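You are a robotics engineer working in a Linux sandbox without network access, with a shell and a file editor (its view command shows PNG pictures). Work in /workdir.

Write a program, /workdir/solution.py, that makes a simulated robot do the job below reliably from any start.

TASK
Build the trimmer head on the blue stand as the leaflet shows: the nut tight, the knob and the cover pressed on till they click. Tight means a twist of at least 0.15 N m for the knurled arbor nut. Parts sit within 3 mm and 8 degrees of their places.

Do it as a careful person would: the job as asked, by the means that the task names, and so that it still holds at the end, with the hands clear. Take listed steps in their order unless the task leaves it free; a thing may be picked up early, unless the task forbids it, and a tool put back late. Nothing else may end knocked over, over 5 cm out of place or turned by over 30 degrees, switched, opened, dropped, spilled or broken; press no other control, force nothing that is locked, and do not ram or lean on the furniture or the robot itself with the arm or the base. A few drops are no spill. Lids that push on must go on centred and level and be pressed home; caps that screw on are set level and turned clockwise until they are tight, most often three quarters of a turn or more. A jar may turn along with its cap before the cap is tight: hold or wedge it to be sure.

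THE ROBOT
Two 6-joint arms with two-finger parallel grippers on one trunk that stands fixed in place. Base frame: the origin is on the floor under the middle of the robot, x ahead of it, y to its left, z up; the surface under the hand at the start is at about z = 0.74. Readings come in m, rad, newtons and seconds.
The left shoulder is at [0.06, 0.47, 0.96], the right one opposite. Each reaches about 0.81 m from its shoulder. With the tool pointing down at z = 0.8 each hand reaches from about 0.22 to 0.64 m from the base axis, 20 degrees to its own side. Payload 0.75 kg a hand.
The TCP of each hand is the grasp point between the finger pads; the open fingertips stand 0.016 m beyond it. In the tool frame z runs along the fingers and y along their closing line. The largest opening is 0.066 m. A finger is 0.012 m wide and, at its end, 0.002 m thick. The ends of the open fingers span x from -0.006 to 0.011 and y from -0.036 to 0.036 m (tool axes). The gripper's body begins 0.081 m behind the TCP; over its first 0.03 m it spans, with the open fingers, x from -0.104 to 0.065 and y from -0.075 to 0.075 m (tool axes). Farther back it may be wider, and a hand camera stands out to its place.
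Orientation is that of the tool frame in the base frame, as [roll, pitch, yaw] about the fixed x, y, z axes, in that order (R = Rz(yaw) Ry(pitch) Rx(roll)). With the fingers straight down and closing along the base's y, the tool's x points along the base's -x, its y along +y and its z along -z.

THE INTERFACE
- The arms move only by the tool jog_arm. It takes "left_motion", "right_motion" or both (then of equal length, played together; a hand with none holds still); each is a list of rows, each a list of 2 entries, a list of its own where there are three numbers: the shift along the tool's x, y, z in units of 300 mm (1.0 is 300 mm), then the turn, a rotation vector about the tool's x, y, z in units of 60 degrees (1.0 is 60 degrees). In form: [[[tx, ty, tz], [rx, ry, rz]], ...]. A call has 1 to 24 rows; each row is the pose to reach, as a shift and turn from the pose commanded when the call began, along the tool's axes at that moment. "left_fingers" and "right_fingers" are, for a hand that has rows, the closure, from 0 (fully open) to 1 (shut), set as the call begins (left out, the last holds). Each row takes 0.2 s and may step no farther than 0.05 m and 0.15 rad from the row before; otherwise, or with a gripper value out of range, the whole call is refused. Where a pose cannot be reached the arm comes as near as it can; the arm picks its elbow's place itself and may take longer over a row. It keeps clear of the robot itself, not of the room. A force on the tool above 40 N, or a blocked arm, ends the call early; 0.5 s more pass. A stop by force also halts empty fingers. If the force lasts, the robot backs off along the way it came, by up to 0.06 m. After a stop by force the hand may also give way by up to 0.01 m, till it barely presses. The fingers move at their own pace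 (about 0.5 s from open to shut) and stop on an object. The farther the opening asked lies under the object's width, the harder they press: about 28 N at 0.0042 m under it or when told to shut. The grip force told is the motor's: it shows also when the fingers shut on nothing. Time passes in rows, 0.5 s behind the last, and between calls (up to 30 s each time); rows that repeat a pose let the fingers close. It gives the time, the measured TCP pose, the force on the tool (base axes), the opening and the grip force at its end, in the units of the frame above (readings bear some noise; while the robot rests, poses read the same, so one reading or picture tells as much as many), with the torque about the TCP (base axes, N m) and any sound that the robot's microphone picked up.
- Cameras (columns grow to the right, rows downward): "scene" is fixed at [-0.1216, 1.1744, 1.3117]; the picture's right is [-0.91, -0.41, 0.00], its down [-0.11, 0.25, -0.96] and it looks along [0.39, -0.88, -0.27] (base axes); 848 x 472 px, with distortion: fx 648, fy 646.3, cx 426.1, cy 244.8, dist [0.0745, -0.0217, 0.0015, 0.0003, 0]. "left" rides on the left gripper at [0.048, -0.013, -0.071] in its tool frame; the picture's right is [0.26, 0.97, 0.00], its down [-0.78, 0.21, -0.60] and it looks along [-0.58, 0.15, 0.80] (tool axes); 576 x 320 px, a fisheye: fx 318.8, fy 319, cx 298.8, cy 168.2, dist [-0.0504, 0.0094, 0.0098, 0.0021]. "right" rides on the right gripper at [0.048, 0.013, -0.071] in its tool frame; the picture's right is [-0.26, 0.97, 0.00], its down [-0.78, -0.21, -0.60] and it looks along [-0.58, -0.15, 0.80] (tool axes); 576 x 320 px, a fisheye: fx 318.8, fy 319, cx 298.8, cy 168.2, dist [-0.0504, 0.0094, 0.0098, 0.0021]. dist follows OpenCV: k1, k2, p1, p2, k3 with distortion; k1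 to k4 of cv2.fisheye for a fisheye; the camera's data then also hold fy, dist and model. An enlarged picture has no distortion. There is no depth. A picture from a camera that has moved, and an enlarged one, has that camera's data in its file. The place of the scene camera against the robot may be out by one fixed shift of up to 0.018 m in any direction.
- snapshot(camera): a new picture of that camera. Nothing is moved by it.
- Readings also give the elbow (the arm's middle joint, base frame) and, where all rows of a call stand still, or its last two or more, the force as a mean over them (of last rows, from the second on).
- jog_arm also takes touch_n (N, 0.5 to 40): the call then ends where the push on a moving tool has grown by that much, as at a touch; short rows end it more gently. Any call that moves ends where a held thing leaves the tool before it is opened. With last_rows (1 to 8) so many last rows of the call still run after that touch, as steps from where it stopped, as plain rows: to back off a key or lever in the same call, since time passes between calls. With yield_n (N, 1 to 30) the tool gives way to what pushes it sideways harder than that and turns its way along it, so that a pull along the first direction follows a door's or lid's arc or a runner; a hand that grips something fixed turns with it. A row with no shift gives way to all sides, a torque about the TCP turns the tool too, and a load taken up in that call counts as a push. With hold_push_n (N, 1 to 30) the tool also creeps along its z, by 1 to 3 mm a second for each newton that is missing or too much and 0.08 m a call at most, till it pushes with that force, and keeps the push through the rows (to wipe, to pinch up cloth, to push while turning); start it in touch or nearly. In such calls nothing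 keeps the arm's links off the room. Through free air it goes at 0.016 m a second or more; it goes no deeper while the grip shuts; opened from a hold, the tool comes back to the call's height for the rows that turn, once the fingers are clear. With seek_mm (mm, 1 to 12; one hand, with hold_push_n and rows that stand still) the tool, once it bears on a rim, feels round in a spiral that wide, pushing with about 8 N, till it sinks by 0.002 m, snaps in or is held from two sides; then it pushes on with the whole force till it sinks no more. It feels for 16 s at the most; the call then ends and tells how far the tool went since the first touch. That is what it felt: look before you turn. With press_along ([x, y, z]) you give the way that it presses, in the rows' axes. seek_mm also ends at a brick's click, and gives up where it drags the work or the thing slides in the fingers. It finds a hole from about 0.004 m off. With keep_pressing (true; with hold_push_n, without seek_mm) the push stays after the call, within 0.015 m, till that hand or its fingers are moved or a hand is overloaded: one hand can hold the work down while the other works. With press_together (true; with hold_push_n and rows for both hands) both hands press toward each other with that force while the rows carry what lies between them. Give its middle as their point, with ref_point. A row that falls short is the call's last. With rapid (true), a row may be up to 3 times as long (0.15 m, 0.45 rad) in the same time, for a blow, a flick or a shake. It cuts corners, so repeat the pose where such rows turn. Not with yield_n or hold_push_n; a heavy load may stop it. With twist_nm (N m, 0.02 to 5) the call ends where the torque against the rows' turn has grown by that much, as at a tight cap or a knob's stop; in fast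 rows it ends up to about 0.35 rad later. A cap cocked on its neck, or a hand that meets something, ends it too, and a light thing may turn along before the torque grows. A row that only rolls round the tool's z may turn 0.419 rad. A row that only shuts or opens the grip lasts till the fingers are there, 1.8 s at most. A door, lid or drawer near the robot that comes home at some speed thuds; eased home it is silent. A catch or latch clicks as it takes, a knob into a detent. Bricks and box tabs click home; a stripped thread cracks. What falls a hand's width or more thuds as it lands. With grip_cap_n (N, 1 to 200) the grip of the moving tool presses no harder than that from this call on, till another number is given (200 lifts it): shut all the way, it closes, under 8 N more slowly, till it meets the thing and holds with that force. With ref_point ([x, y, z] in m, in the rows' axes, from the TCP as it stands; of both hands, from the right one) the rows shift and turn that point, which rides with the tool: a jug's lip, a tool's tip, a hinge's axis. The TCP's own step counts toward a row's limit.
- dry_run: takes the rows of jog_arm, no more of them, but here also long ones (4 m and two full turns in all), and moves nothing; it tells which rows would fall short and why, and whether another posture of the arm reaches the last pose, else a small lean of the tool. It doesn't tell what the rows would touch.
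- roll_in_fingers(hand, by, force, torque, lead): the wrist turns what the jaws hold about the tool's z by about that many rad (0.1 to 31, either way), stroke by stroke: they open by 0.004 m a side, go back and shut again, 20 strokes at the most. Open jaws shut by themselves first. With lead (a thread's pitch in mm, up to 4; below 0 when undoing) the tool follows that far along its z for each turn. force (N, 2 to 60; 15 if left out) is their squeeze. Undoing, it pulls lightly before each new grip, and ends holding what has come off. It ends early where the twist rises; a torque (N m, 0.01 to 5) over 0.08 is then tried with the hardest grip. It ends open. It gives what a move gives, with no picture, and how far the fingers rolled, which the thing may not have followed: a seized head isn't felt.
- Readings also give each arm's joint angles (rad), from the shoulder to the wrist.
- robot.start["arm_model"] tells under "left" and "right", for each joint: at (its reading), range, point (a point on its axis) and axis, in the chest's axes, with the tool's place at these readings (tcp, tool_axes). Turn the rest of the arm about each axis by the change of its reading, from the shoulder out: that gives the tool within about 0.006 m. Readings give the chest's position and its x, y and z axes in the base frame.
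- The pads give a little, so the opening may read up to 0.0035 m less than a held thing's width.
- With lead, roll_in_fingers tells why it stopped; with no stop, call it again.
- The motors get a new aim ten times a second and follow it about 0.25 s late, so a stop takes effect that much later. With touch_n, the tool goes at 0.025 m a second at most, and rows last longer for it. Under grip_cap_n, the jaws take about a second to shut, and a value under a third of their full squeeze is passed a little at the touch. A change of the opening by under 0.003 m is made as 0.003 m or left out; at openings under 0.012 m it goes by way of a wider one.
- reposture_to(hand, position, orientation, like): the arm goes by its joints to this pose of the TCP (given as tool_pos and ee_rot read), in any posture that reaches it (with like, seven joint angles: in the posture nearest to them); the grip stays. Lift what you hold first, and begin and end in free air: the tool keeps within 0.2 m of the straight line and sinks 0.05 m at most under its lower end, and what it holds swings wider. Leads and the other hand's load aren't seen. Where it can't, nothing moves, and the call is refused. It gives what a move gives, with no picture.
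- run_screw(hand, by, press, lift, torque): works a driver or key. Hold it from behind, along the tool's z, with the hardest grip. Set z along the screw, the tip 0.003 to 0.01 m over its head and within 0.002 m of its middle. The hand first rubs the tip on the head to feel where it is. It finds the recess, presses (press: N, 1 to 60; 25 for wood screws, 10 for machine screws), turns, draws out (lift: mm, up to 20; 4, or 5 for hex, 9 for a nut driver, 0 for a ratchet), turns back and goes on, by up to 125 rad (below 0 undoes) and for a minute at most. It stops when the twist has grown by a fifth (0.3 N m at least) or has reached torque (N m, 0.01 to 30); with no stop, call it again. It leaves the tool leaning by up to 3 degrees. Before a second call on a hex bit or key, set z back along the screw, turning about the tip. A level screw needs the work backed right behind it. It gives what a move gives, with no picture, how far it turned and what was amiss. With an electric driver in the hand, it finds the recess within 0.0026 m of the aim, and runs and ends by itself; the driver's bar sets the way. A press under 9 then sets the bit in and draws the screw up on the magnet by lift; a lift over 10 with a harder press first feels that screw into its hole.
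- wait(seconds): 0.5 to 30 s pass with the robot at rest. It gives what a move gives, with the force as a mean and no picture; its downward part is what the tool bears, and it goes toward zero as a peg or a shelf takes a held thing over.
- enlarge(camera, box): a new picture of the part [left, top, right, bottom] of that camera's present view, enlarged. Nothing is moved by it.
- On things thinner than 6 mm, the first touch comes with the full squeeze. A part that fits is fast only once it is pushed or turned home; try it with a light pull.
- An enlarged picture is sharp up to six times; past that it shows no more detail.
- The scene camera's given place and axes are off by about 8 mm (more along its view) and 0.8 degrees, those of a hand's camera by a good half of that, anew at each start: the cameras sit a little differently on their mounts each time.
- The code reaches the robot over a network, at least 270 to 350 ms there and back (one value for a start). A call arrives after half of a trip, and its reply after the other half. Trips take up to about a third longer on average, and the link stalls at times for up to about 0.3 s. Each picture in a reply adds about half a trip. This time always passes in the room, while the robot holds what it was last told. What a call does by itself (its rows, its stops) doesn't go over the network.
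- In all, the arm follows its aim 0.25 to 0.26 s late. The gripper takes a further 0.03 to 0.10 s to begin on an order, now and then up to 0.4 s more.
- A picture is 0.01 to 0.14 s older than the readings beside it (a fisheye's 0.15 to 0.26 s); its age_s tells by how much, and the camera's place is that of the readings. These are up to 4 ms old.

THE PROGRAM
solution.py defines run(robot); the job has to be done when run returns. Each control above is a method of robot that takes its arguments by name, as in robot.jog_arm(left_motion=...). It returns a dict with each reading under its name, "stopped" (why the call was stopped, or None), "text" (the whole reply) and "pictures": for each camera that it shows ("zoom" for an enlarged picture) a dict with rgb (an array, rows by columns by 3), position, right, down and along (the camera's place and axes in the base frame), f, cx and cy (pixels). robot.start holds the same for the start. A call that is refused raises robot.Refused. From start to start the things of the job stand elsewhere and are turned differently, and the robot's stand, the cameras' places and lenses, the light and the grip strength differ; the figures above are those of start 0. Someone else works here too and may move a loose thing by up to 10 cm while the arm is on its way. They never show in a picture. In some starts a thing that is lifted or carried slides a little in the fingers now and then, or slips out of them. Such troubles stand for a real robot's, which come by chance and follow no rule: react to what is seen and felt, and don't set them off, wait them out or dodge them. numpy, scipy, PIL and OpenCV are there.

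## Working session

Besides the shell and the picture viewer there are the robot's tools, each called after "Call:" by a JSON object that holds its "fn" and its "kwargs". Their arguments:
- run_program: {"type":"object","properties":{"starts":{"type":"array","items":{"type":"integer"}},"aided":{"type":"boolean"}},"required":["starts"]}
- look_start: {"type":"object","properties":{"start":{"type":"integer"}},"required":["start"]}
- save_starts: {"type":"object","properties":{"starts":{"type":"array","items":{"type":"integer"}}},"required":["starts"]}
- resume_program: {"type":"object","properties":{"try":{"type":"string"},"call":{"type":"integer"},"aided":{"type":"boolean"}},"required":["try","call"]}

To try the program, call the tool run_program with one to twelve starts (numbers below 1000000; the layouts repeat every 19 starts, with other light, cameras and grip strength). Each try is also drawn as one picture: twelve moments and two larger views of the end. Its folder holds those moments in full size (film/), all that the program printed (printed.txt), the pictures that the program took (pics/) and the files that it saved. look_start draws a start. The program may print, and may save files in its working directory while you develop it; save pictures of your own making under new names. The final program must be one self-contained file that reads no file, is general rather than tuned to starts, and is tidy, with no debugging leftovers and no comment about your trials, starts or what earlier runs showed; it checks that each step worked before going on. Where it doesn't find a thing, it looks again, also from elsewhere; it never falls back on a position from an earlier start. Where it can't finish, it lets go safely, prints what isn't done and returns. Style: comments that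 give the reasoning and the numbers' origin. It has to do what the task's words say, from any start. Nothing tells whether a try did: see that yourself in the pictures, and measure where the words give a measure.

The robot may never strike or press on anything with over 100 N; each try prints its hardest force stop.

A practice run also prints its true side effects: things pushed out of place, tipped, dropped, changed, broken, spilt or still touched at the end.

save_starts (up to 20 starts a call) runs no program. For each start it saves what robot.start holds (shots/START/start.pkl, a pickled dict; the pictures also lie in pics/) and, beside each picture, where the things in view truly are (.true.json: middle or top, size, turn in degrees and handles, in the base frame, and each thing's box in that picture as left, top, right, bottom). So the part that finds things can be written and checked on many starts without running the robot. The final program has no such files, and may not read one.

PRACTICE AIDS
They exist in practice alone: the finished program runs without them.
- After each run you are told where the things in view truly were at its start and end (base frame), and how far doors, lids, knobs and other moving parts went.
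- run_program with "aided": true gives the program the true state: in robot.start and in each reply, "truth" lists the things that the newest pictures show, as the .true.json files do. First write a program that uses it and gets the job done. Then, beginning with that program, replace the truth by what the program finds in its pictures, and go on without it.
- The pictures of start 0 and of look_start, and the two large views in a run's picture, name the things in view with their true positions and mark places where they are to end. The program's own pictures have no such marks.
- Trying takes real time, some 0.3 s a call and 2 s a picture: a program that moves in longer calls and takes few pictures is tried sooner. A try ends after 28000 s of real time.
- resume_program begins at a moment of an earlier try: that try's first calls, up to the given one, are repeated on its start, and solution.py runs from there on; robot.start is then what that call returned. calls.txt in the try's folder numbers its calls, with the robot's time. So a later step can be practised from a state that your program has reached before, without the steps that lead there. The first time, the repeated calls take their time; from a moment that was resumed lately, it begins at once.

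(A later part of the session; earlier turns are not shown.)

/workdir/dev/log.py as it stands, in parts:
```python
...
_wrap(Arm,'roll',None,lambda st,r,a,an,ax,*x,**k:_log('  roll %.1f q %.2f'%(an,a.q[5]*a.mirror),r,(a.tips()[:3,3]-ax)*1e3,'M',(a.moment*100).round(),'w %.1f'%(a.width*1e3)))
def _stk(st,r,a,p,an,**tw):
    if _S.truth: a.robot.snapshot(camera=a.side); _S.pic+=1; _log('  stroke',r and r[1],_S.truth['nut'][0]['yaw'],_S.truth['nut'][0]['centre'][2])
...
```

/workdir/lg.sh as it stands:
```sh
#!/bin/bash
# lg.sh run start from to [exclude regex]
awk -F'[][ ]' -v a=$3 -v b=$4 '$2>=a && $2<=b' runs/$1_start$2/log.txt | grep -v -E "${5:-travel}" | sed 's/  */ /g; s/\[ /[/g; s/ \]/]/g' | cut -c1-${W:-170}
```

Call:
{"fn": "run_program", "kwargs": {"starts": [394,383,388,384,380,381,385,387,393,382,396,398]}}

```text
start 394: the program ran to its end; ended at 573 s after 239 calls; force stops 0; side effects: none; picture: runs/035_start394/film.png
truly, at the start (base frame, m): arbor stand middle [0.536, 0.023, 0.766], turned 45.0 degrees; head housing middle [0.735, 0.169, 0.769], turned -177.0 degrees; line eyelet middle [0.606, 0.265, 0.759], turned -142.0 degrees; line eyelet middle [0.595, 0.183, 0.759], turned 119.0 degrees; clamp washer middle [0.63, 0.295, 0.758], turned -122.0 degrees; bump spring middle [0.427, -0.088, 0.763], turned -154.0 degrees; wound line spool middle [0.509, -0.121, 0.774], turned -35.0 degrees; knurled arbor nut middle [0.551, 0.192, 0.757], turned -21.0 degrees; bump knob middle [0.297, -0.215, 0.76], turned 168.0 degrees; head cover middle [0.416, -0.264, 0.761], turned 139.0 degrees; spool board middle [0.425, -0.175, 0.744], turned -121.0 degrees
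truly, at the end (base frame, m): arbor stand middle [0.439, 0.091, 0.766], turned 37.0 degrees; head housing middle [0.439, 0.091, 0.791], turned -142.0 degrees; line eyelet middle [0.606, 0.264, 0.759], turned -142.0 degrees; line eyelet middle [0.595, 0.182, 0.759], turned 119.0 degrees; clamp washer middle [0.438, 0.092, 0.776], turned -157.0 degrees; bump spring middle [0.427, -0.088, 0.763], turned -154.0 degrees; wound line spool middle [0.509, -0.121, 0.774], turned -35.0 degrees; knurled arbor nut middle [0.439, 0.091, 0.794], turned 13.0 degrees; bump knob middle [0.297, -0.215, 0.76], turned 168.0 degrees; head cover middle [0.416, -0.264, 0.761], turned 139.0 degrees; housing board middle [0.648, 0.212, 0.748], turned -122.0 degrees; spool board middle [0.425, -0.175, 0.744], turned -121.0 degrees; green work t-shirt middle [0.523, -0.564, 0.8], its own corners (two of the hem, then the upper outer ends) [[0.595, -0.51, 0.747], [0.56, -0.535, 0.746], [0.523, -0.477, 0.763], [0.54, -0.481, 0.746]], the middle of its top edge [0.506, -0.576, 0.841], 10% lying open; small laundry basket middle [0.516, -0.568, 0.785], turned -121.0 degrees; trimmer head leaflet middle [0.764, -0.171, 0.873], turned -126.0 degrees
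  File "solution.py", line 2075, in tighten
    turned, resisted = arm.stroke(on_nut()[:3, 3], angle, 2 * MM * (loose > PITCH), twist_nm=TIGHT)
                       ~~~~~~~~~~^^^^^^^^^^^^^^^^^^^^^^^^^^^^^^^^^^^^^^^^^^^^^^^^^^^^^^^^^^^^^^^^^^
  File "solution.py", line 2231, in g
    if post: post(st,r,*a,**k)
             ~~~~^^^^^^^^^^^^^
TypeError: _stk() takes 5 positional arguments but 6 were given

 shover40[-79  60]++ nut:l10 >11 T9.0 T=573 n=239 cpu=64

start 383: the program ran to its end; ended at 539 s after 234 calls; force stops 0; side effects: none; picture: runs/035_start383/film.png
truly, at the start (base frame, m): arbor stand middle [0.478, -0.036, 0.766], turned 93.0 degrees; head housing middle [0.54, 0.22, 0.77], turned 73.0 degrees; line eyelet middle [0.531, 0.118, 0.759], turned 72.0 degrees; line eyelet middle [0.391, 0.119, 0.759], turned -130.0 degrees; clamp washer middle [0.393, 0.262, 0.758], turned -86.0 degrees; bump spring middle [0.397, -0.198, 0.763], turned 42.0 degrees; wound line spool middle [0.566, -0.155, 0.774], turned -78.0 degrees; knurled arbor nut middle [0.443, 0.098, 0.757], turned -72.0 degrees; bump knob middle [0.415, -0.262, 0.76], turned 79.0 degrees; head cover middle [0.537, -0.328, 0.761], turned 121.0 degrees; spool board middle [0.484, -0.254, 0.744], turned -86.0 degrees; housing board middle [0.455, 0.205, 0.748], turned -86.0 degrees; trimmer head leaflet middle [0.762, -0.07, 0.873], turned -78.0 degrees
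truly, at the end (base frame, m): arbor stand middle [0.374, 0.014, 0.766], turned 89.0 degrees; head housing middle [0.374, 0.014, 0.791], turned 89.0 degrees; line eyelet middle [0.531, 0.118, 0.759], turned 72.0 degrees; line eyelet middle [0.391, 0.119, 0.759], turned -130.0 degrees; clamp washer middle [0.374, 0.014, 0.776], turned -171.0 degrees; bump spring middle [0.397, -0.198, 0.763], turned 42.0 degrees; wound line spool middle [0.566, -0.155, 0.774], turned -78.0 degrees; knurled arbor nut middle [0.374, 0.014, 0.794], turned -47.0 degrees; bump knob middle [0.415, -0.262, 0.76], turned 79.0 degrees; head cover middle [0.537, -0.328, 0.761], turned 121.0 degrees; housing board middle [0.455, 0.205, 0.748], turned -86.0 degrees; spool board middle [0.484, -0.254, 0.744], turned -86.0 degrees; trimmer head leaflet middle [0.762, -0.07, 0.873], turned -78.0 degrees
  File "solution.py", line 2075, in tighten
    turned, resisted = arm.stroke(on_nut()[:3, 3], angle, 2 * MM * (loose > PITCH), twist_nm=TIGHT)
                       ~~~~~~~~~~^^^^^^^^^^^^^^^^^^^^^^^^^^^^^^^^^^^^^^^^^^^^^^^^^^^^^^^^^^^^^^^^^^
  File "solution.py", line 2231, in g
    if post: post(st,r,*a,**k)
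             ~~~~^^^^^^^^^^^^^
TypeError: _stk() takes 5 positional arguments but 6 were given

 shover20[-100   49]++ nut:l10 >10 T9.0 T=539 n=234 cpu=61

start 388: the program ran to its end; ended at 540 s after 233 calls; force stops 0; side effects: none; picture: runs/035_start388/film.png
truly, at the start (base frame, m): arbor stand middle [0.49, -0.02, 0.766], turned -101.0 degrees; head housing middle [0.602, 0.26, 0.77], turned -15.0 degrees; line eyelet middle [0.611, 0.136, 0.759], turned 153.0 degrees; line eyelet middle [0.515, 0.075, 0.75], turned 83.0 degrees; clamp washer middle [0.495, 0.269, 0.758], turned -100.0 degrees; bump spring middle [0.395, -0.144, 0.763], turned 19.0 degrees; wound line spool middle [0.52, -0.156, 0.774], turned 157.0 degrees; knurled arbor nut middle [0.504, 0.188, 0.757], turned -124.0 degrees; bump knob middle [0.356, -0.273, 0.758], turned 30.0 degrees; head cover middle [0.479, -0.372, 0.761], turned -35.0 degrees; spool board middle [0.457, -0.253, 0.744], turned -100.0 degrees
truly, at the end (base frame, m): arbor stand middle [0.387, -0.041, 0.766], turned -97.0 degrees; head housing middle [0.387, -0.041, 0.791], turned -97.0 degrees; line eyelet middle [0.611, 0.136, 0.759], turned 153.0 degrees; line eyelet middle [0.515, 0.075, 0.75], turned 83.0 degrees; clamp washer middle [0.387, -0.041, 0.776], turned -167.0 degrees; bump spring middle [0.395, -0.144, 0.763], turned 19.0 degrees; wound line spool middle [0.52, -0.156, 0.774], turned 157.0 degrees; knurled arbor nut middle [0.387, -0.041, 0.794], turned -63.0 degrees; bump knob middle [0.356, -0.273, 0.758], turned 30.0 degrees; head cover middle [0.479, -0.372, 0.761], turned -35.0 degrees; spool board middle [0.457, -0.253, 0.744], turned -100.0 degrees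; housing board middle [0.541, 0.199, 0.748], turned -100.0 degrees; trimmer head leaflet middle [0.802, -0.08, 0.873], turned -86.0 degrees
  File "solution.py", line 2075, in tighten
    turned, resisted = arm.stroke(on_nut()[:3, 3], angle, 2 * MM * (loose > PITCH), twist_nm=TIGHT)
                       ~~~~~~~~~~^^^^^^^^^^^^^^^^^^^^^^^^^^^^^^^^^^^^^^^^^^^^^^^^^^^^^^^^^^^^^^^^^^
  File "solution.py", line 2231, in g
    if post: post(st,r,*a,**k)
             ~~~~^^^^^^^^^^^^^
TypeError: _stk() takes 5 positional arguments but 6 were given

 shovel30[-100  -20]++ nut:l20 >20 T9.0 T=540 n=233 cpu=59

start 384: the program ran to its end; ended at 674 s after 284 calls; force stops 0; side effects: none; picture: runs/035_start384/film.png
truly, at the start (base frame, m): arbor stand middle [0.554, 0.057, 0.766], turned 129.0 degrees; head housing middle [0.605, 0.345, 0.768], turned -75.0 degrees; line eyelet middle [0.445, 0.379, 0.759], turned 24.0 degrees; line eyelet middle [0.435, 0.019, 0.75], turned -100.0 degrees; clamp washer middle [0.444, 0.336, 0.758], turned -86.0 degrees; bump spring middle [0.43, -0.257, 0.763], turned 104.0 degrees; wound line spool middle [0.601, -0.111, 0.773], turned -63.0 degrees; knurled arbor nut middle [0.459, 0.188, 0.757], turned 123.0 degrees; bump knob middle [0.414, -0.056, 0.757], turned -96.0 degrees; head cover middle [0.561, -0.283, 0.759], turned 97.0 degrees; housing board middle [0.505, 0.28, 0.748], turned -86.0 degrees; spool board middle [0.501, -0.176, 0.744], turned -91.0 degrees
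truly, at the end (base frame, m): arbor stand middle [0.432, 0.067, 0.766], turned 115.0 degrees; head housing middle [0.432, 0.067, 0.791], turned -65.0 degrees; line eyelet middle [0.445, 0.379, 0.759], turned 24.0 degrees; line eyelet middle [0.353, -0.055, 0.75], turned -150.0 degrees; clamp washer middle [0.431, 0.068, 0.776], turned -159.0 degrees; bump spring middle [0.43, -0.257, 0.763], turned 104.0 degrees; wound line spool middle [0.601, -0.111, 0.773], turned -63.0 degrees; knurled arbor nut middle [0.432, 0.067, 0.794], turned 171.0 degrees; bump knob middle [0.414, -0.056, 0.757], turned -96.0 degrees; head cover middle [0.561, -0.283, 0.759], turned 97.0 degrees; housing board middle [0.505, 0.28, 0.748], turned -86.0 degrees; spool board middle [0.501, -0.176, 0.744], turned -91.0 degrees; trimmer head leaflet middle [0.781, -0.03, 0.873], turned -96.0 degrees
  File "solution.py", line 2075, in tighten
    turned, resisted = arm.stroke(on_nut()[:3, 3], angle, 2 * MM * (loose > PITCH), twist_nm=TIGHT)
                       ~~~~~~~~~~^^^^^^^^^^^^^^^^^^^^^^^^^^^^^^^^^^^^^^^^^^^^^^^^^^^^^^^^^^^^^^^^^^
  File "solution.py", line 2231, in g
    if post: post(st,r,*a,**k)
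             ~~~~^^^^^^^^^^^^^
TypeError: _stk() takes 5 positional arguments but 6 were given

 eye:l20 _20 !118 stand is not where it was! shover40[-160   39]++ nut:l10 >9 T9.0 T=674 n=284 cpu=80

start 380: the program ran to its end; ended at 537 s after 226 calls; force stops 0; side effects: none; picture: runs/035_start380/film.png
truly, at the start (base frame, m): arbor stand middle [0.446, 0.033, 0.766], turned -2.0 degrees; head housing middle [0.525, 0.275, 0.77], turned -133.0 degrees; line eyelet middle [0.324, 0.24, 0.745], turned 158.0 degrees; line eyelet middle [0.327, 0.016, 0.75], turned -173.0 degrees; clamp washer middle [0.43, 0.35, 0.758], turned -114.0 degrees; bump spring middle [0.346, -0.144, 0.763], turned 82.0 degrees; wound line spool middle [0.445, -0.172, 0.774], turned 46.0 degrees; knurled arbor nut middle [0.449, 0.172, 0.757], turned -102.0 degrees; bump knob middle [0.287, -0.103, 0.757], turned -65.0 degrees; head cover middle [0.413, -0.292, 0.761], turned -100.0 degrees; spool board middle [0.376, -0.194, 0.744], turned -97.0 degrees; housing board middle [0.458, 0.272, 0.748], turned -114.0 degrees
truly, at the end (base frame, m): arbor stand middle [0.402, 0.054, 0.766], turned 1.0 degrees; head housing middle [0.403, 0.054, 0.791], turned -180.0 degrees; line eyelet middle [0.324, 0.24, 0.745], turned 158.0 degrees; line eyelet middle [0.327, 0.016, 0.75], turned -173.0 degrees; clamp washer middle [0.402, 0.055, 0.776], turned 179.0 degrees; bump spring middle [0.346, -0.144, 0.763], turned 82.0 degrees; wound line spool middle [0.445, -0.172, 0.774], turned 46.0 degrees; knurled arbor nut middle [0.402, 0.054, 0.794], turned -57.0 degrees; bump knob middle [0.287, -0.103, 0.757], turned -65.0 degrees; head cover middle [0.413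, -0.292, 0.761], turned -100.0 degrees; housing board middle [0.458, 0.272, 0.748], turned -114.0 degrees; spool board middle [0.376, -0.194, 0.744], turned -97.0 degrees; trimmer head leaflet middle [0.694, -0.038, 0.873], turned -93.0 degrees; green work t-shirt middle [0.611, -0.506, 0.8], its own corners (two of the hem, then the upper outer ends) [[0.656, -0.427, 0.747], [0.633, -0.465, 0.746], [0.577, -0.426, 0.763], [0.594, -0.423, 0.746]], the middle of its top edge [0.601, -0.524, 0.841], 10% lying open; small laundry basket middle [0.606, -0.513, 0.785], turned -97.0 degrees
  File "solution.py", line 2075, in tighten
    turned, resisted = arm.stroke(on_nut()[:3, 3], angle, 2 * MM * (loose > PITCH), twist_nm=TIGHT)
                       ~~~~~~~~~~^^^^^^^^^^^^^^^^^^^^^^^^^^^^^^^^^^^^^^^^^^^^^^^^^^^^^^^^^^^^^^^^^^
  File "solution.py", line 2231, in g
    if post: post(st,r,*a,**k)
             ~~~~^^^^^^^^^^^^^
TypeError: _stk() takes 5 positional arguments but 6 were given

 shover20[-40  19]++ nut:l10 >10 T9.0 T=537 n=226 cpu=57

start 381: the program ran to its end; ended at 653 s after 289 calls; force stops 0; side effects: none; picture: runs/035_start381/film.png
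truly, at the start (base frame, m): arbor stand middle [0.508, -0.002, 0.766], turned 177.0 degrees; head housing middle [0.499, 0.142, 0.77], turned 179.0 degrees; line eyelet middle [0.331, 0.199, 0.749], turned -101.0 degrees; line eyelet middle [0.421, 0.128, 0.75], turned -49.0 degrees; clamp washer middle [0.388, 0.309, 0.758], turned -92.0 degrees; bump spring middle [0.342, -0.307, 0.763], turned -42.0 degrees; wound line spool middle [0.528, -0.148, 0.772], turned -130.0 degrees; knurled arbor nut middle [0.376, 0.072, 0.748], turned -169.0 degrees; bump knob middle [0.353, -0.104, 0.76], turned 176.0 degrees; head cover middle [0.447, -0.287, 0.761], turned -177.0 degrees; housing board middle [0.443, 0.247, 0.748], turned -92.0 degrees; spool board middle [0.426, -0.213, 0.744], turned -92.0 degrees; trimmer head leaflet middle [0.706, -0.016, 0.873], turned -90.0 degrees
truly, at the end (base frame, m): arbor stand middle [0.388, 0.034, 0.766], turned 172.0 degrees; head housing middle [0.389, 0.034, 0.791], turned 172.0 degrees; line eyelet middle [0.331, 0.199, 0.749], turned -101.0 degrees; line eyelet middle [0.421, 0.128, 0.75], turned -49.0 degrees; clamp washer middle [0.388, 0.034, 0.776], turned -159.0 degrees; bump spring middle [0.342, -0.307, 0.763], turned -42.0 degrees; wound line spool middle [0.528, -0.148, 0.772], turned -130.0 degrees; knurled arbor nut middle [0.388, 0.034, 0.794], turned -50.0 degrees; bump knob middle [0.353, -0.104, 0.76], turned 176.0 degrees; head cover middle [0.447, -0.287, 0.761], turned -177.0 degrees; housing board middle [0.443, 0.247, 0.748], turned -92.0 degrees; spool board middle [0.426, -0.213, 0.744], turned -92.0 degrees; trimmer head leaflet middle [0.706, -0.016, 0.873], turned -90.0 degrees
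  File "solution.py", line 2075, in tighten
    turned, resisted = arm.stroke(on_nut()[:3, 3], angle, 2 * MM * (loose > PITCH), twist_nm=TIGHT)
                       ~~~~~~~~~~^^^^^^^^^^^^^^^^^^^^^^^^^^^^^^^^^^^^^^^^^^^^^^^^^^^^^^^^^^^^^^^^^^
  File "solution.py", line 2231, in g
    if post: post(st,r,*a,**k)
             ~~~~^^^^^^^^^^^^^
TypeError: _stk() takes 5 positional arguments but 6 were given

 nut:l0 _1 shover30[-120   30] !129  arm was blocked; the comm! shover30[-100   30]++ nut:l10 >10 T9.0 T=652 n=289 cpu=73

start 385: the program ran to its end; ended at 585 s after 261 calls; force stops 0; side effects: none; picture: runs/035_start385/film.png
truly, at the start (base frame, m): arbor stand middle [0.56, 0.057, 0.766], turned 104.0 degrees; head housing middle [0.52, 0.361, 0.769], turned 168.0 degrees; line eyelet middle [0.56, 0.213, 0.745], turned 110.0 degrees; line eyelet middle [0.427, 0.099, 0.75], turned 134.0 degrees; clamp washer middle [0.368, 0.332, 0.758], turned -77.0 degrees; bump spring middle [0.498, -0.08, 0.763], turned 98.0 degrees; wound line spool middle [0.585, -0.101, 0.774], turned -80.0 degrees; knurled arbor nut middle [0.416, 0.157, 0.748], turned 140.0 degrees; bump knob middle [0.472, -0.162, 0.76], turned 103.0 degrees; head cover middle [0.625, -0.218, 0.761], turned 176.0 degrees; housing board middle [0.438, 0.287, 0.748], turned -77.0 degrees; spool board middle [0.56, -0.166, 0.744], turned -80.0 degrees
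truly, at the end (base frame, m): arbor stand middle [0.409, 0.049, 0.766], turned 105.0 degrees; head housing middle [0.409, 0.049, 0.791], turned 103.0 degrees; line eyelet middle [0.56, 0.213, 0.745], turned 110.0 degrees; line eyelet middle [0.315, 0.231, 0.75], turned 135.0 degrees; clamp washer middle [0.408, 0.049, 0.776], turned -179.0 degrees; bump spring middle [0.498, -0.08, 0.763], turned 98.0 degrees; wound line spool middle [0.585, -0.101, 0.774], turned -80.0 degrees; knurled arbor nut middle [0.409, 0.049, 0.794], turned -143.0 degrees; bump knob middle [0.472, -0.162, 0.76], turned 103.0 degrees; head cover middle [0.625, -0.218, 0.761], turned 176.0 degrees; housing board middle [0.438, 0.287, 0.748], turned -77.0 degrees; spool board middle [0.56, -0.166, 0.744], turned -80.0 degrees; trimmer head leaflet middle [0.801, 0.097, 0.873], turned -83.0 degrees
  File "solution.py", line 2075, in tighten
    turned, resisted = arm.stroke(on_nut()[:3, 3], angle, 2 * MM * (loose > PITCH), twist_nm=TIGHT)
                       ~~~~~~~~~~^^^^^^^^^^^^^^^^^^^^^^^^^^^^^^^^^^^^^^^^^^^^^^^^^^^^^^^^^^^^^^^^^^
  File "solution.py", line 2231, in g
    if post: post(st,r,*a,**k)
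             ~~~~^^^^^^^^^^^^^
TypeError: _stk() takes 5 positional arguments but 6 were given

 eye:l0F _1 shovel30[-150  -10]++ nut:l10 >9 T9.0 T=584 n=261 cpu=66

start 387: the program ran to its end; ended at 718 s after 291 calls; force stops 0; side effects: none; picture: runs/035_start387/film.png
truly, at the start (base frame, m): arbor stand middle [0.491, -0.013, 0.766], turned -174.0 degrees; head housing middle [0.507, 0.311, 0.769], turned 1.0 degrees; line eyelet middle [0.363, 0.217, 0.759], turned 134.0 degrees; line eyelet middle [0.448, 0.146, 0.759], turned 95.0 degrees; clamp washer middle [0.352, 0.276, 0.758], turned -78.0 degrees; bump spring middle [0.401, -0.126, 0.753], turned -145.0 degrees; wound line spool middle [0.541, -0.161, 0.774], turned -72.0 degrees; knurled arbor nut middle [0.394, 0.001, 0.748], turned 85.0 degrees; bump knob middle [0.458, -0.24, 0.76], turned -166.0 degrees; head cover middle [0.537, -0.339, 0.761], turned 7.0 degrees; housing board middle [0.422, 0.23, 0.748], turned -78.0 degrees; spool board middle [0.527, -0.229, 0.744], turned -72.0 degrees
truly, at the end (base frame, m): arbor stand middle [0.382, 0.045, 0.766], turned -178.0 degrees; head housing middle [0.382, 0.045, 0.791], turned -178.0 degrees; line eyelet middle [0.363, 0.221, 0.759], turned 133.0 degrees; line eyelet middle [0.447, 0.148, 0.759], turned 94.0 degrees; clamp washer middle [0.382, 0.045, 0.776], turned -150.0 degrees; bump spring middle [0.401, -0.126, 0.753], turned -145.0 degrees; wound line spool middle [0.541, -0.161, 0.774], turned -72.0 degrees; knurled arbor nut middle [0.382, 0.045, 0.794], turned 141.0 degrees; bump knob middle [0.458, -0.24, 0.76], turned -166.0 degrees; head cover middle [0.537, -0.339, 0.761], turned 7.0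 degrees; housing board middle [0.422, 0.234, 0.748], turned -78.0 degrees; spool board middle [0.527, -0.229, 0.744], turned -72.0 degrees; trimmer head leaflet middle [0.719, 0.097, 0.873], turned -84.0 degrees
  File "solution.py", line 2075, in tighten
    turned, resisted = arm.stroke(on_nut()[:3, 3], angle, 2 * MM * (loose > PITCH), twist_nm=TIGHT)
                       ~~~~~~~~~~^^^^^^^^^^^^^^^^^^^^^^^^^^^^^^^^^^^^^^^^^^^^^^^^^^^^^^^^^^^^^^^^^^
  File "solution.py", line 2231, in g
    if post: post(st,r,*a,**k)
             ~~~~^^^^^^^^^^^^^
TypeError: _stk() takes 5 positional arguments but 6 were given

 nut:l10 _10 shover20[-90  49]+ was:l0 !211 fingers did not close on t!+ nut:l0 >0 T9.0 T=717 n=291 cpu=88

start 393: the program ran to its end; ended at 521 s after 223 calls; force stops 0; side effects: none; picture: runs/035_start393/film.png
truly, at the start (base frame, m): arbor stand middle [0.468, 0.041, 0.766], turned -99.0 degrees; head housing middle [0.528, 0.201, 0.768], turned 45.0 degrees; line eyelet middle [0.45, 0.39, 0.75], turned -93.0 degrees; line eyelet middle [0.362, 0.194, 0.759], turned 174.0 degrees; clamp washer middle [0.374, 0.32, 0.758], turned -93.0 degrees; bump spring middle [0.425, -0.134, 0.763], turned 89.0 degrees; wound line spool middle [0.509, -0.1, 0.774], turned 9.0 degrees; knurled arbor nut middle [0.43, 0.213, 0.757], turned 152.0 degrees; bump knob middle [0.329, -0.229, 0.758], turned 42.0 degrees; head cover middle [0.485, -0.231, 0.761], turned -174.0 degrees; housing board middle [0.429, 0.257, 0.748], turned -93.0 degrees; spool board middle [0.426, -0.189, 0.744], turned -91.0 degrees
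truly, at the end (base frame, m): arbor stand middle [0.397, 0.037, 0.766], turned -103.0 degrees; head housing middle [0.397, 0.037, 0.791], turned 77.0 degrees; line eyelet middle [0.45, 0.39, 0.75], turned -93.0 degrees; line eyelet middle [0.362, 0.194, 0.759], turned 174.0 degrees; clamp washer middle [0.397, 0.037, 0.776], turned 173.0 degrees; bump spring middle [0.425, -0.134, 0.763], turned 89.0 degrees; wound line spool middle [0.509, -0.1, 0.774], turned 9.0 degrees; knurled arbor nut middle [0.397, 0.037, 0.794], turned -175.0 degrees; bump knob middle [0.329, -0.229, 0.758], turned 42.0 degrees; head cover middle [0.485, -0.231, 0.761], turned -174.0 degrees; housing board middle [0.429, 0.257, 0.748], turned -93.0 degrees; spool board middle [0.426, -0.189, 0.744], turned -91.0 degrees; trimmer head leaflet middle [0.728, 0.038, 0.873], turned -97.0 degrees
  File "solution.py", line 2075, in tighten
    turned, resisted = arm.stroke(on_nut()[:3, 3], angle, 2 * MM * (loose > PITCH), twist_nm=TIGHT)
                       ~~~~~~~~~~^^^^^^^^^^^^^^^^^^^^^^^^^^^^^^^^^^^^^^^^^^^^^^^^^^^^^^^^^^^^^^^^^^
  File "solution.py", line 2231, in g
    if post: post(st,r,*a,**k)
             ~~~~^^^^^^^^^^^^^
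TypeError: _stk() takes 5 positional arguments but 6 were given

 shovel20[-70   0]++ nut:l10 >10 T9.0 T=521 n=223 cpu=62

start 382: the program ran to its end; ended at 721 s after 299 calls; force stops 0; side effects: none; picture: runs/035_start382/film.png
truly, at the start (base frame, m): arbor stand middle [0.417, -0.171, 0.766], turned -162.0 degrees; head housing middle [0.562, 0.063, 0.77], turned 157.0 degrees; line eyelet middle [0.398, 0.085, 0.75], turned -60.0 degrees; line eyelet middle [0.416, -0.014, 0.759], turned -121.0 degrees; clamp washer middle [0.473, 0.131, 0.758], turned -120.0 degrees; bump spring middle [0.266, -0.328, 0.763], turned 82.0 degrees; wound line spool middle [0.366, -0.342, 0.774], turned -85.0 degrees; knurled arbor nut middle [0.394, 0.035, 0.757], turned 112.0 degrees; bump knob middle [0.304, -0.258, 0.76], turned -134.0 degrees; head cover middle [0.26, -0.467, 0.759], turned 79.0 degrees; trimmer head leaflet middle [0.612, -0.287, 0.873], turned -118.0 degrees; spool board middle [0.259, -0.347, 0.744], turned -120.0 degrees; housing board middle [0.492, 0.05, 0.748], turned -120.0 degrees
truly, at the end (base frame, m): arbor stand middle [0.417, -0.171, 0.766], turned -162.0 degrees; head housing middle [0.417, -0.171, 0.791], turned 19.0 degrees; line eyelet middle [0.398, 0.085, 0.75], turned -60.0 degrees; line eyelet middle [0.416, -0.014, 0.759], turned -121.0 degrees; clamp washer middle [0.416, -0.171, 0.776], turned 167.0 degrees; bump spring middle [0.266, -0.328, 0.763], turned 82.0 degrees; wound line spool middle [0.366, -0.342, 0.774], turned -85.0 degrees; knurled arbor nut middle [0.417, -0.171, 0.794], turned 178.0 degrees; bump knob middle [0.304, -0.258, 0.76], turned -134.0 degrees; head cover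 middle [0.26, -0.467, 0.759], turned 79.0 degrees; trimmer head leaflet middle [0.612, -0.287, 0.873], turned -118.0 degrees; spool board middle [0.259, -0.347, 0.744], turned -120.0 degrees; housing board middle [0.492, 0.05, 0.748], turned -120.0 degrees
  File "solution.py", line 2075, in tighten
    turned, resisted = arm.stroke(on_nut()[:3, 3], angle, 2 * MM * (loose > PITCH), twist_nm=TIGHT)
                       ~~~~~~~~~~^^^^^^^^^^^^^^^^^^^^^^^^^^^^^^^^^^^^^^^^^^^^^^^^^^^^^^^^^^^^^^^^^^
  File "solution.py", line 2231, in g
    if post: post(st,r,*a,**k)
             ~~~~^^^^^^^^^^^^^
TypeError: _stk() takes 5 positional arguments but 6 were given

 hou:l30 _31+ was:l0 _1+ nut:r20 >21 T9.0 T=721 n=299 cpu=69

start 396: the program ran to its end; ended at 564 s after 234 calls; force stops 0; side effects: none; picture: runs/035_start396/film.png
truly, at the start (base frame, m): arbor stand middle [0.449, -0.105, 0.766], turned 89.0 degrees; head housing middle [0.484, 0.133, 0.77], turned -124.0 degrees; line eyelet middle [0.382, 0.145, 0.759], turned -163.0 degrees; line eyelet middle [0.387, 0.057, 0.759], turned 157.0 degrees; clamp washer middle [0.401, 0.214, 0.758], turned -102.0 degrees; bump spring middle [0.303, -0.37, 0.763], turned -109.0 degrees; wound line spool middle [0.463, -0.252, 0.774], turned -107.0 degrees; knurled arbor nut middle [0.326, -0.045, 0.748], turned 152.0 degrees; bump knob middle [0.319, -0.221, 0.76], turned -79.0 degrees; head cover middle [0.436, -0.365, 0.761], turned -93.0 degrees; spool board middle [0.383, -0.303, 0.744], turned -103.0 degrees; housing board middle [0.445, 0.143, 0.748], turned -102.0 degrees; trimmer head leaflet middle [0.691, -0.029, 0.873], turned -98.0 degrees
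truly, at the end (base frame, m): arbor stand middle [0.449, -0.106, 0.766], turned 89.0 degrees; head housing middle [0.448, -0.106, 0.791], turned -92.0 degrees; line eyelet middle [0.382, 0.145, 0.759], turned -163.0 degrees; line eyelet middle [0.387, 0.057, 0.759], turned 157.0 degrees; clamp washer middle [0.448, -0.106, 0.776], turned -149.0 degrees; bump spring middle [0.303, -0.37, 0.763], turned -109.0 degrees; wound line spool middle [0.463, -0.252, 0.774], turned -107.0 degrees; knurled arbor nut middle [0.449, -0.106, 0.794], turned 179.0 degrees; bump knob middle [0.319, -0.221, 0.76], turned -79.0 degrees; head cover middle [0.436, -0.365, 0.761], turned -93.0 degrees; spool board middle [0.383, -0.303, 0.744], turned -103.0 degrees; trimmer head leaflet middle [0.691, -0.029, 0.873], turned -98.0 degrees; housing board middle [0.445, 0.143, 0.748], turned -102.0 degrees
  File "solution.py", line 2075, in tighten
    turned, resisted = arm.stroke(on_nut()[:3, 3], angle, 2 * MM * (loose > PITCH), twist_nm=TIGHT)
                       ~~~~~~~~~~^^^^^^^^^^^^^^^^^^^^^^^^^^^^^^^^^^^^^^^^^^^^^^^^^^^^^^^^^^^^^^^^^^
  File "solution.py", line 2231, in g
    if post: post(st,r,*a,**k)
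             ~~~~^^^^^^^^^^^^^
TypeError: _stk() takes 5 positional arguments but 6 were given

+ was:l0 _0+ nut:r0 >0 T9.0 T=564 n=234 cpu=61

start 398: the program ran to its end; ended at 498 s after 199 calls; force stops 0; side effects: none; picture: runs/035_start398/film.png
truly, at the start (base frame, m): arbor stand middle [0.386, -0.009, 0.766], turned 12.0 degrees; head housing middle [0.463, 0.305, 0.77], turned -178.0 degrees; line eyelet middle [0.469, 0.193, 0.759], turned 48.0 degrees; line eyelet middle [0.394, 0.125, 0.75], turned -139.0 degrees; clamp washer middle [0.315, 0.297, 0.758], turned -77.0 degrees; bump spring middle [0.496, -0.201, 0.763], turned 139.0 degrees; wound line spool middle [0.534, -0.09, 0.774], turned 180.0 degrees; knurled arbor nut middle [0.337, 0.154, 0.757], turned -36.0 degrees; bump knob middle [0.412, -0.224, 0.76], turned 168.0 degrees; head cover middle [0.555, -0.294, 0.761], turned 127.0 degrees; spool board middle [0.484, -0.198, 0.744], turned -77.0 degrees; housing board middle [0.384, 0.251, 0.748], turned -77.0 degrees; trimmer head leaflet middle [0.699, 0.051, 0.873], turned -75.0 degrees
truly, at the end (base frame, m): arbor stand middle [0.386, -0.009, 0.766], turned 12.0 degrees; head housing middle [0.386, -0.009, 0.791], turned 12.0 degrees; line eyelet middle [0.469, 0.193, 0.759], turned 48.0 degrees; line eyelet middle [0.394, 0.125, 0.75], turned -139.0 degrees; clamp washer middle [0.385, -0.009, 0.776], turned 162.0 degrees; bump spring middle [0.496, -0.201, 0.763], turned 139.0 degrees; wound line spool middle [0.534, -0.09, 0.774], turned 180.0 degrees; knurled arbor nut middle [0.386, -0.009, 0.794], turned -19.0 degrees; bump knob middle [0.412, -0.224, 0.76], turned 168.0 degrees;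 head cover middle [0.555, -0.294, 0.761], turned 127.0 degrees; spool board middle [0.484, -0.198, 0.744], turned -77.0 degrees; housing board middle [0.384, 0.251, 0.748], turned -77.0 degrees; trimmer head leaflet middle [0.699, 0.051, 0.873], turned -75.0 degrees; grey work shorts middle [0.593, 0.594, 0.78], its own corners (two of the hem, then the upper outer ends) [[0.566, 0.533, 0.747], [0.673, 0.518, 0.746], [0.632, 0.702, 0.747], [0.524, 0.607, 0.746]], the middle of its top edge [0.491, 0.663, 0.746], 20% lying open; small laundry basket middle [0.595, 0.595, 0.785], turned -77.0 degrees
  File "solution.py", line 2075, in tighten
    turned, resisted = arm.stroke(on_nut()[:3, 3], angle, 2 * MM * (loose > PITCH), twist_nm=TIGHT)
                       ~~~~~~~~~~^^^^^^^^^^^^^^^^^^^^^^^^^^^^^^^^^^^^^^^^^^^^^^^^^^^^^^^^^^^^^^^^^^
  File "solution.py", line 2231, in g
    if post: post(st,r,*a,**k)
             ~~~~^^^^^^^^^^^^^
TypeError: _stk() takes 5 positional arguments but 6 were given

++ nut:l10 >9 T9.0 T=497 n=199 cpu=53
```

```bash
cd /workdir && sed -i 's/def _stk(st,r,a,p,an,\*\*tw):/def _stk(st,r,a,*x,**tw):/' dev/log.py; W=230 ./lg.sh 035 381 112 150 "fits"; echo; W=230 ./lg.sh 035 387 112 140 "fits|travel";  W=330 ./lg.sh 035 387 190 230 "fits|travel"; for d in runs/035_*; do grep roll $d/log.txt | sed 's/  */ /g' | tr '\n' ' ' | cut -c1-200; echo; done
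```

```text
[112 292] travel r [503.2 -31.5 820.9] miss [-2.5 1.6 -2.] drift [-3. -4. 5. 1. -2. 1.]
[113 292] see r sta0.72/474 sta0.72/470 d [-0.4 2.3 -0.6 0.2 -0. 1.1] 
[115 296] travel r [513.7 3.9 778.6] miss [-3.6 -1.3 -3.8] drift [-3. -3. 5. 1. -2. 0.]
[122 313] lower |[-0.5 -1.1 14.4] F-1 |[0.6 -0.1 13.8] F2 |[-1.3 -0.2 8.2] F1 |[-1.2 -1.2 3.9] F2 |[-1.5 -0.6 1.8] F1 |[-0.4 -0. 1.7] F1 |[-0.4 -0.4 -1.2] F1
[123 315] grip 41.2 30.5 [4.4 3.7 0.5]
[124 317] tips [512.2 3. 758.8] F [16.3 8.2 0.8] w 41.2
[125 319] tips [509.6 2. 758.8] F [10.9 -1.1 0.2] w 41.2
[126 320] tips [507.6 2.4 759.] F [9.2 -7.8 4.4] w 40.8
[127 322] tips [507.5 2.6 759.1] F [8.3 -12.1 6.] w 40.8
[128 323] STOP/HEARD stopped in row 3 (right hand): the arm was blocked; the commanded pose is now the measured one []
[129 324] anchor [-0. 0. 0.1 0.1 -0. 0.] 1.0 s
[129 324] ## !129 arm was blocked; the comm!
[129 324] tips [499.2 10.5 757.4] F [0.5 0.9 -0.5] w 40.8
[130 325] tips [499.1 10.5 757.4] F [0.8 1. 0.5] w 40.8
[133 332] travel r [439.2 -35.1 870.] miss [-0.3 -0.3 -0.9] drift [-3. -4. 5. 0. -2. 1.]
[135 333] see r sta0.74/597 sta0.74/606 d [0.5 -2.5 0.6 -0.2 0. -2.] 
[135 333] dragged [-14. 3.8 0.6]
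[136 337] travel r [439.9 -37.1 870.] miss [1.7 -2.9 -0.6] drift [-0. -4. 8. -0. -4. 1.]
[137 337] see r sta0.75/608 sta0.75/612 d [-0.2 -0.1 -0.3 -0. 0. -0.] 
[137 337] ## shover30[-100 30]
[138 341] travel r [487.9 -25.5 820.6] miss [1.2 -3.2 -3.3] drift [3. -4. 8. 0. -6. 1.]
[139 341] see r sta0.70/470 sta0.71/468 d [0. 2.9 0. 0.2 -0.1 0.1] 
[141 346] travel r [499.5 10.4 779.] miss [-6.9 -0.5 -5.8] drift [-1. -2. 4. 0. -4. 1.]
[145 355] lower |[0.3 -0.3 12.8] F1 |[-1. -1.5 8.2] F2 |[0.8 -0.5 6.8] F1 |[-2.1 -2. -0.2] F2
[146 357] grip 41.2 30.2 [3.1 2.9 -0.1]
[147 359] tips [497.8 8.2 760.3] F [14.3 5.2 -0.3] w 41.2
[148 361] tips [496.8 8.1 760.5] F [10.8 -2.4 1.] w 40.8
[149 362] tips [492.4 8.8 760.4] F [5.7 -11.1 3.9] w 40.8
[150 364] tips [492. 8.9 760.5] F [13.4 -9.2 5.1] w 40.8

[118 337] lower |[0.6 -0.8 12.2] F-1 |[-1. 0.4 8.2] F2 |[0.7 -1.5 7.1] F2 |[0.1 -0.9 4.6] F2 |[0.1 -0.4 2.3] F2 |[0.4 -0.5 0.2] F4 |[1.3 -0.5 0.1] F3 |[2.6 -0.7 -0.] F7
[123 346] see l sta0.81/631 sta0.81/632 d [0.1 -0.2 -0.4 -0. 0.1 0.5] 
[123 346] ## shover20[-90 49]
[128 363] see r sta0.70/453 sta0.70/453 d [-0.5 0.3 0.2 0. 0.1 0.1] 
[136 383] lower |[-1.3 -1. 16.1] F-1 |[-1.6 -0.9 11.8] F2 |[-1.8 -0.7 9.1] F2 |[-0.8 -0.4 5.4] F2 |[-1.6 -0.7 1.8] F2 |[-1.7 -0.8 0.] F1
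[137 385] grip 41.4 32.8 [3.3 2.8 0.8]
[138 387] tips [487.2 -13.9 759.6] F [10.9 3.2 0.5] w 41.4
[139 389] tips [487.2 -13.8 759.5] F [15.5 1.5 0.9] w 41.4
[140 390] tips [478.3 -10.7 758.2] F [9.4 -5.6 -0.1] w 41.4
[191 504] lower |[0.5 -0.5 25.2] F0 |[-0.3 0.5 19.9] F1 |[-0.4 0.3 15.9] F-0 |[-0.6 1.2 12.2] F0 |[-0.7 0.6 6.1] F-1 |[0.4 -0.2 3.2] F2 |[0.5 0.4 2.1] F4 |[-0.5 0.7 -0.5] F1 |[-0.2 0.8 -0.6] F4
[196 513] see l sta0.69/282 sta0.70/283 d [-0.3 0.6 -0.5 0. -0. -0.8] 
[197 513] see l hou0.82/475 hou0.82/475 d [0. -0.3 -0.1 0. 0. 1.3] 
[197 513] MOUNTED housing [0. -0.3 29.9] tilt 0.0 yaw -178.7
[199 520] see l was0.80/184 d [0.6 3.3 -0.3 -0. 0. -0.] 
[199 520] ## was:l0
[201 524] see l was0.77/176 d [0.5 -0.1 0.6 -0. -0. -0.] 
[209 543] lower |[0.2 -0.5 12.7] F2 |[-0.4 0.3 9.5] F1 |[0.9 -0.2 7.3] F1 |[-0.1 -0.4 4.8] F1 |[-0.8 0.2 2.4] F2 |[-0.5 0.4 -1.1] F1
[210 545] grip 39.6 33.2 [-1.5 0.1 0.7]
[211 547] ## !211 fingers did not close on t!
[214 552] see l was0.82/184 d [-0. 0.7 -0.4 0. 0. 0.] 
[214 552] ## was:l0
[216 556] see l was0.86/173 d [-0.1 -0.2 0.1 -0. 0. 0.] 
[225 578] lower |[0. -0.4 17.6] F1 |[0.3 -0.7 14.6] F2 |[0.2 -0.3 11.2] F0 |[-1.3 0.6 7.4] F2 |[1.5 -0.6 5.6] F2 |[0.3 -0.7 2.6] F2 |[0.2 -0.6 -0.9] F1
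[226 580] grip 30.1 33.0 [-1.4 1.2 0.6]
[228 582] held was0.84/165 d [0.2 -0. 0.1 0.2 0.2 0.] w 30.1 
[228 582] ## >1
[230 587] see l sta0.76/481 d [1.3 -2.1 1.7 -0.1 -0. 0.1] 
[223 530] roll -2.7 q -2.70 True [-0.2 0.6 -0.9] M [-15. 1. -7.] w 31.8 [225 536] roll 2.7 q 2.69 True [-0.6 0.2 -2.2] M [-19. -4. 9.] w 18.8 

[286 645] roll -2.7 q -2.70 True [ 0.5 -0.9 0.6] M [-2. -5. -6.] w 31.6 [288 651] roll 2.7 q 2.70 True [ 0.2 -0.5 -1. ] M [-6. 6. 10.] w 18.4 

[296 713] roll -2.7 q -2.70 True [ 0. 0.5 -1.2] M [ 1. 8. -4.] w 31.6 [298 719] roll 2.7 q 2.70 True [-0.4 0.5 -2.5] M [-4. -3. 10.] w 18.5 

[231 532] roll -2.7 q -2.71 True [ 0.1 -1.4 0.7] M [-1. 7. -4.] w 31.9 [233 537] roll 2.7 q 2.70 True [ 1.3 -0.8 -0.9] M [-12. -10. 8.] w 18.6 

[281 666] roll -2.7 q -2.70 True [ 0.2 -1. 0.4] M [-3. 2. -4.] w 32.1 [283 672] roll 2.7 q 2.70 True [ 1.4 0.3 -1.5] M [11. 1. 7.] w 18.4 

[258 577] roll -2.7 q -2.70 True [ 0.8 -0.6 -1.1] M [-1. -4. -7.] w 31.9 [260 583] roll 2.7 q 2.70 True [ 0.6 0.2 -2.6] M [-2. -8. 8.] w 18.7 

[288 708] roll -2.7 q -2.71 True [ 1.2 -0.5 0.6] M [-4. 1. -3.] w 31.9 [290 716] roll 2.7 q 2.70 True [ 0.8 -0.4 -1. ] M [-6. -7. 8.] w 18.5 

[230 531] roll -2.7 q -2.70 True [ 0.3 1. -1.5] M [ -2. 5. -13.] w 32.0 [232 538] roll 2.7 q 2.70 True [ 0.5 -0.5 -4.2] M [ 4. -23. 13.] w 18.6 

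[220 513] roll -2.7 q -2.69 True [ 1.1 -1.4 -0.2] M [ 7. 1. -8.] w 31.4 [222 519] roll 2.7 q 2.70 True [ 1.7 -0.7 -1.8] M [-11. -13. 11.] w 18.9 

[236 565] roll -2.7 q -2.71 True [ 1.3 -0.6 0.4] M [-5. 5. -1.] w 32.0 [238 571] roll 2.7 q 2.70 True [ 0.9 -0.5 -1.5] M [-20. -10. 12.] w 18.8 

[231 557] roll -2.7 q -2.70 True [0.7 0.2 0.4] M [ 6. -4. -3.] w 31.7 [233 562] roll 2.7 q 2.70 True [ 0.2 0.3 -1. ] M [11. -4. 12.] w 18.5 

[196 490] roll -2.7 q -2.70 True [ 0.7 0.9 -2. ] M [ 9. 2. -6.] w 32.0 [198 496] roll 2.7 q 2.70 True [-0.1 1.3 -3.4] M [11. 0. 6.] w 18.6 
```

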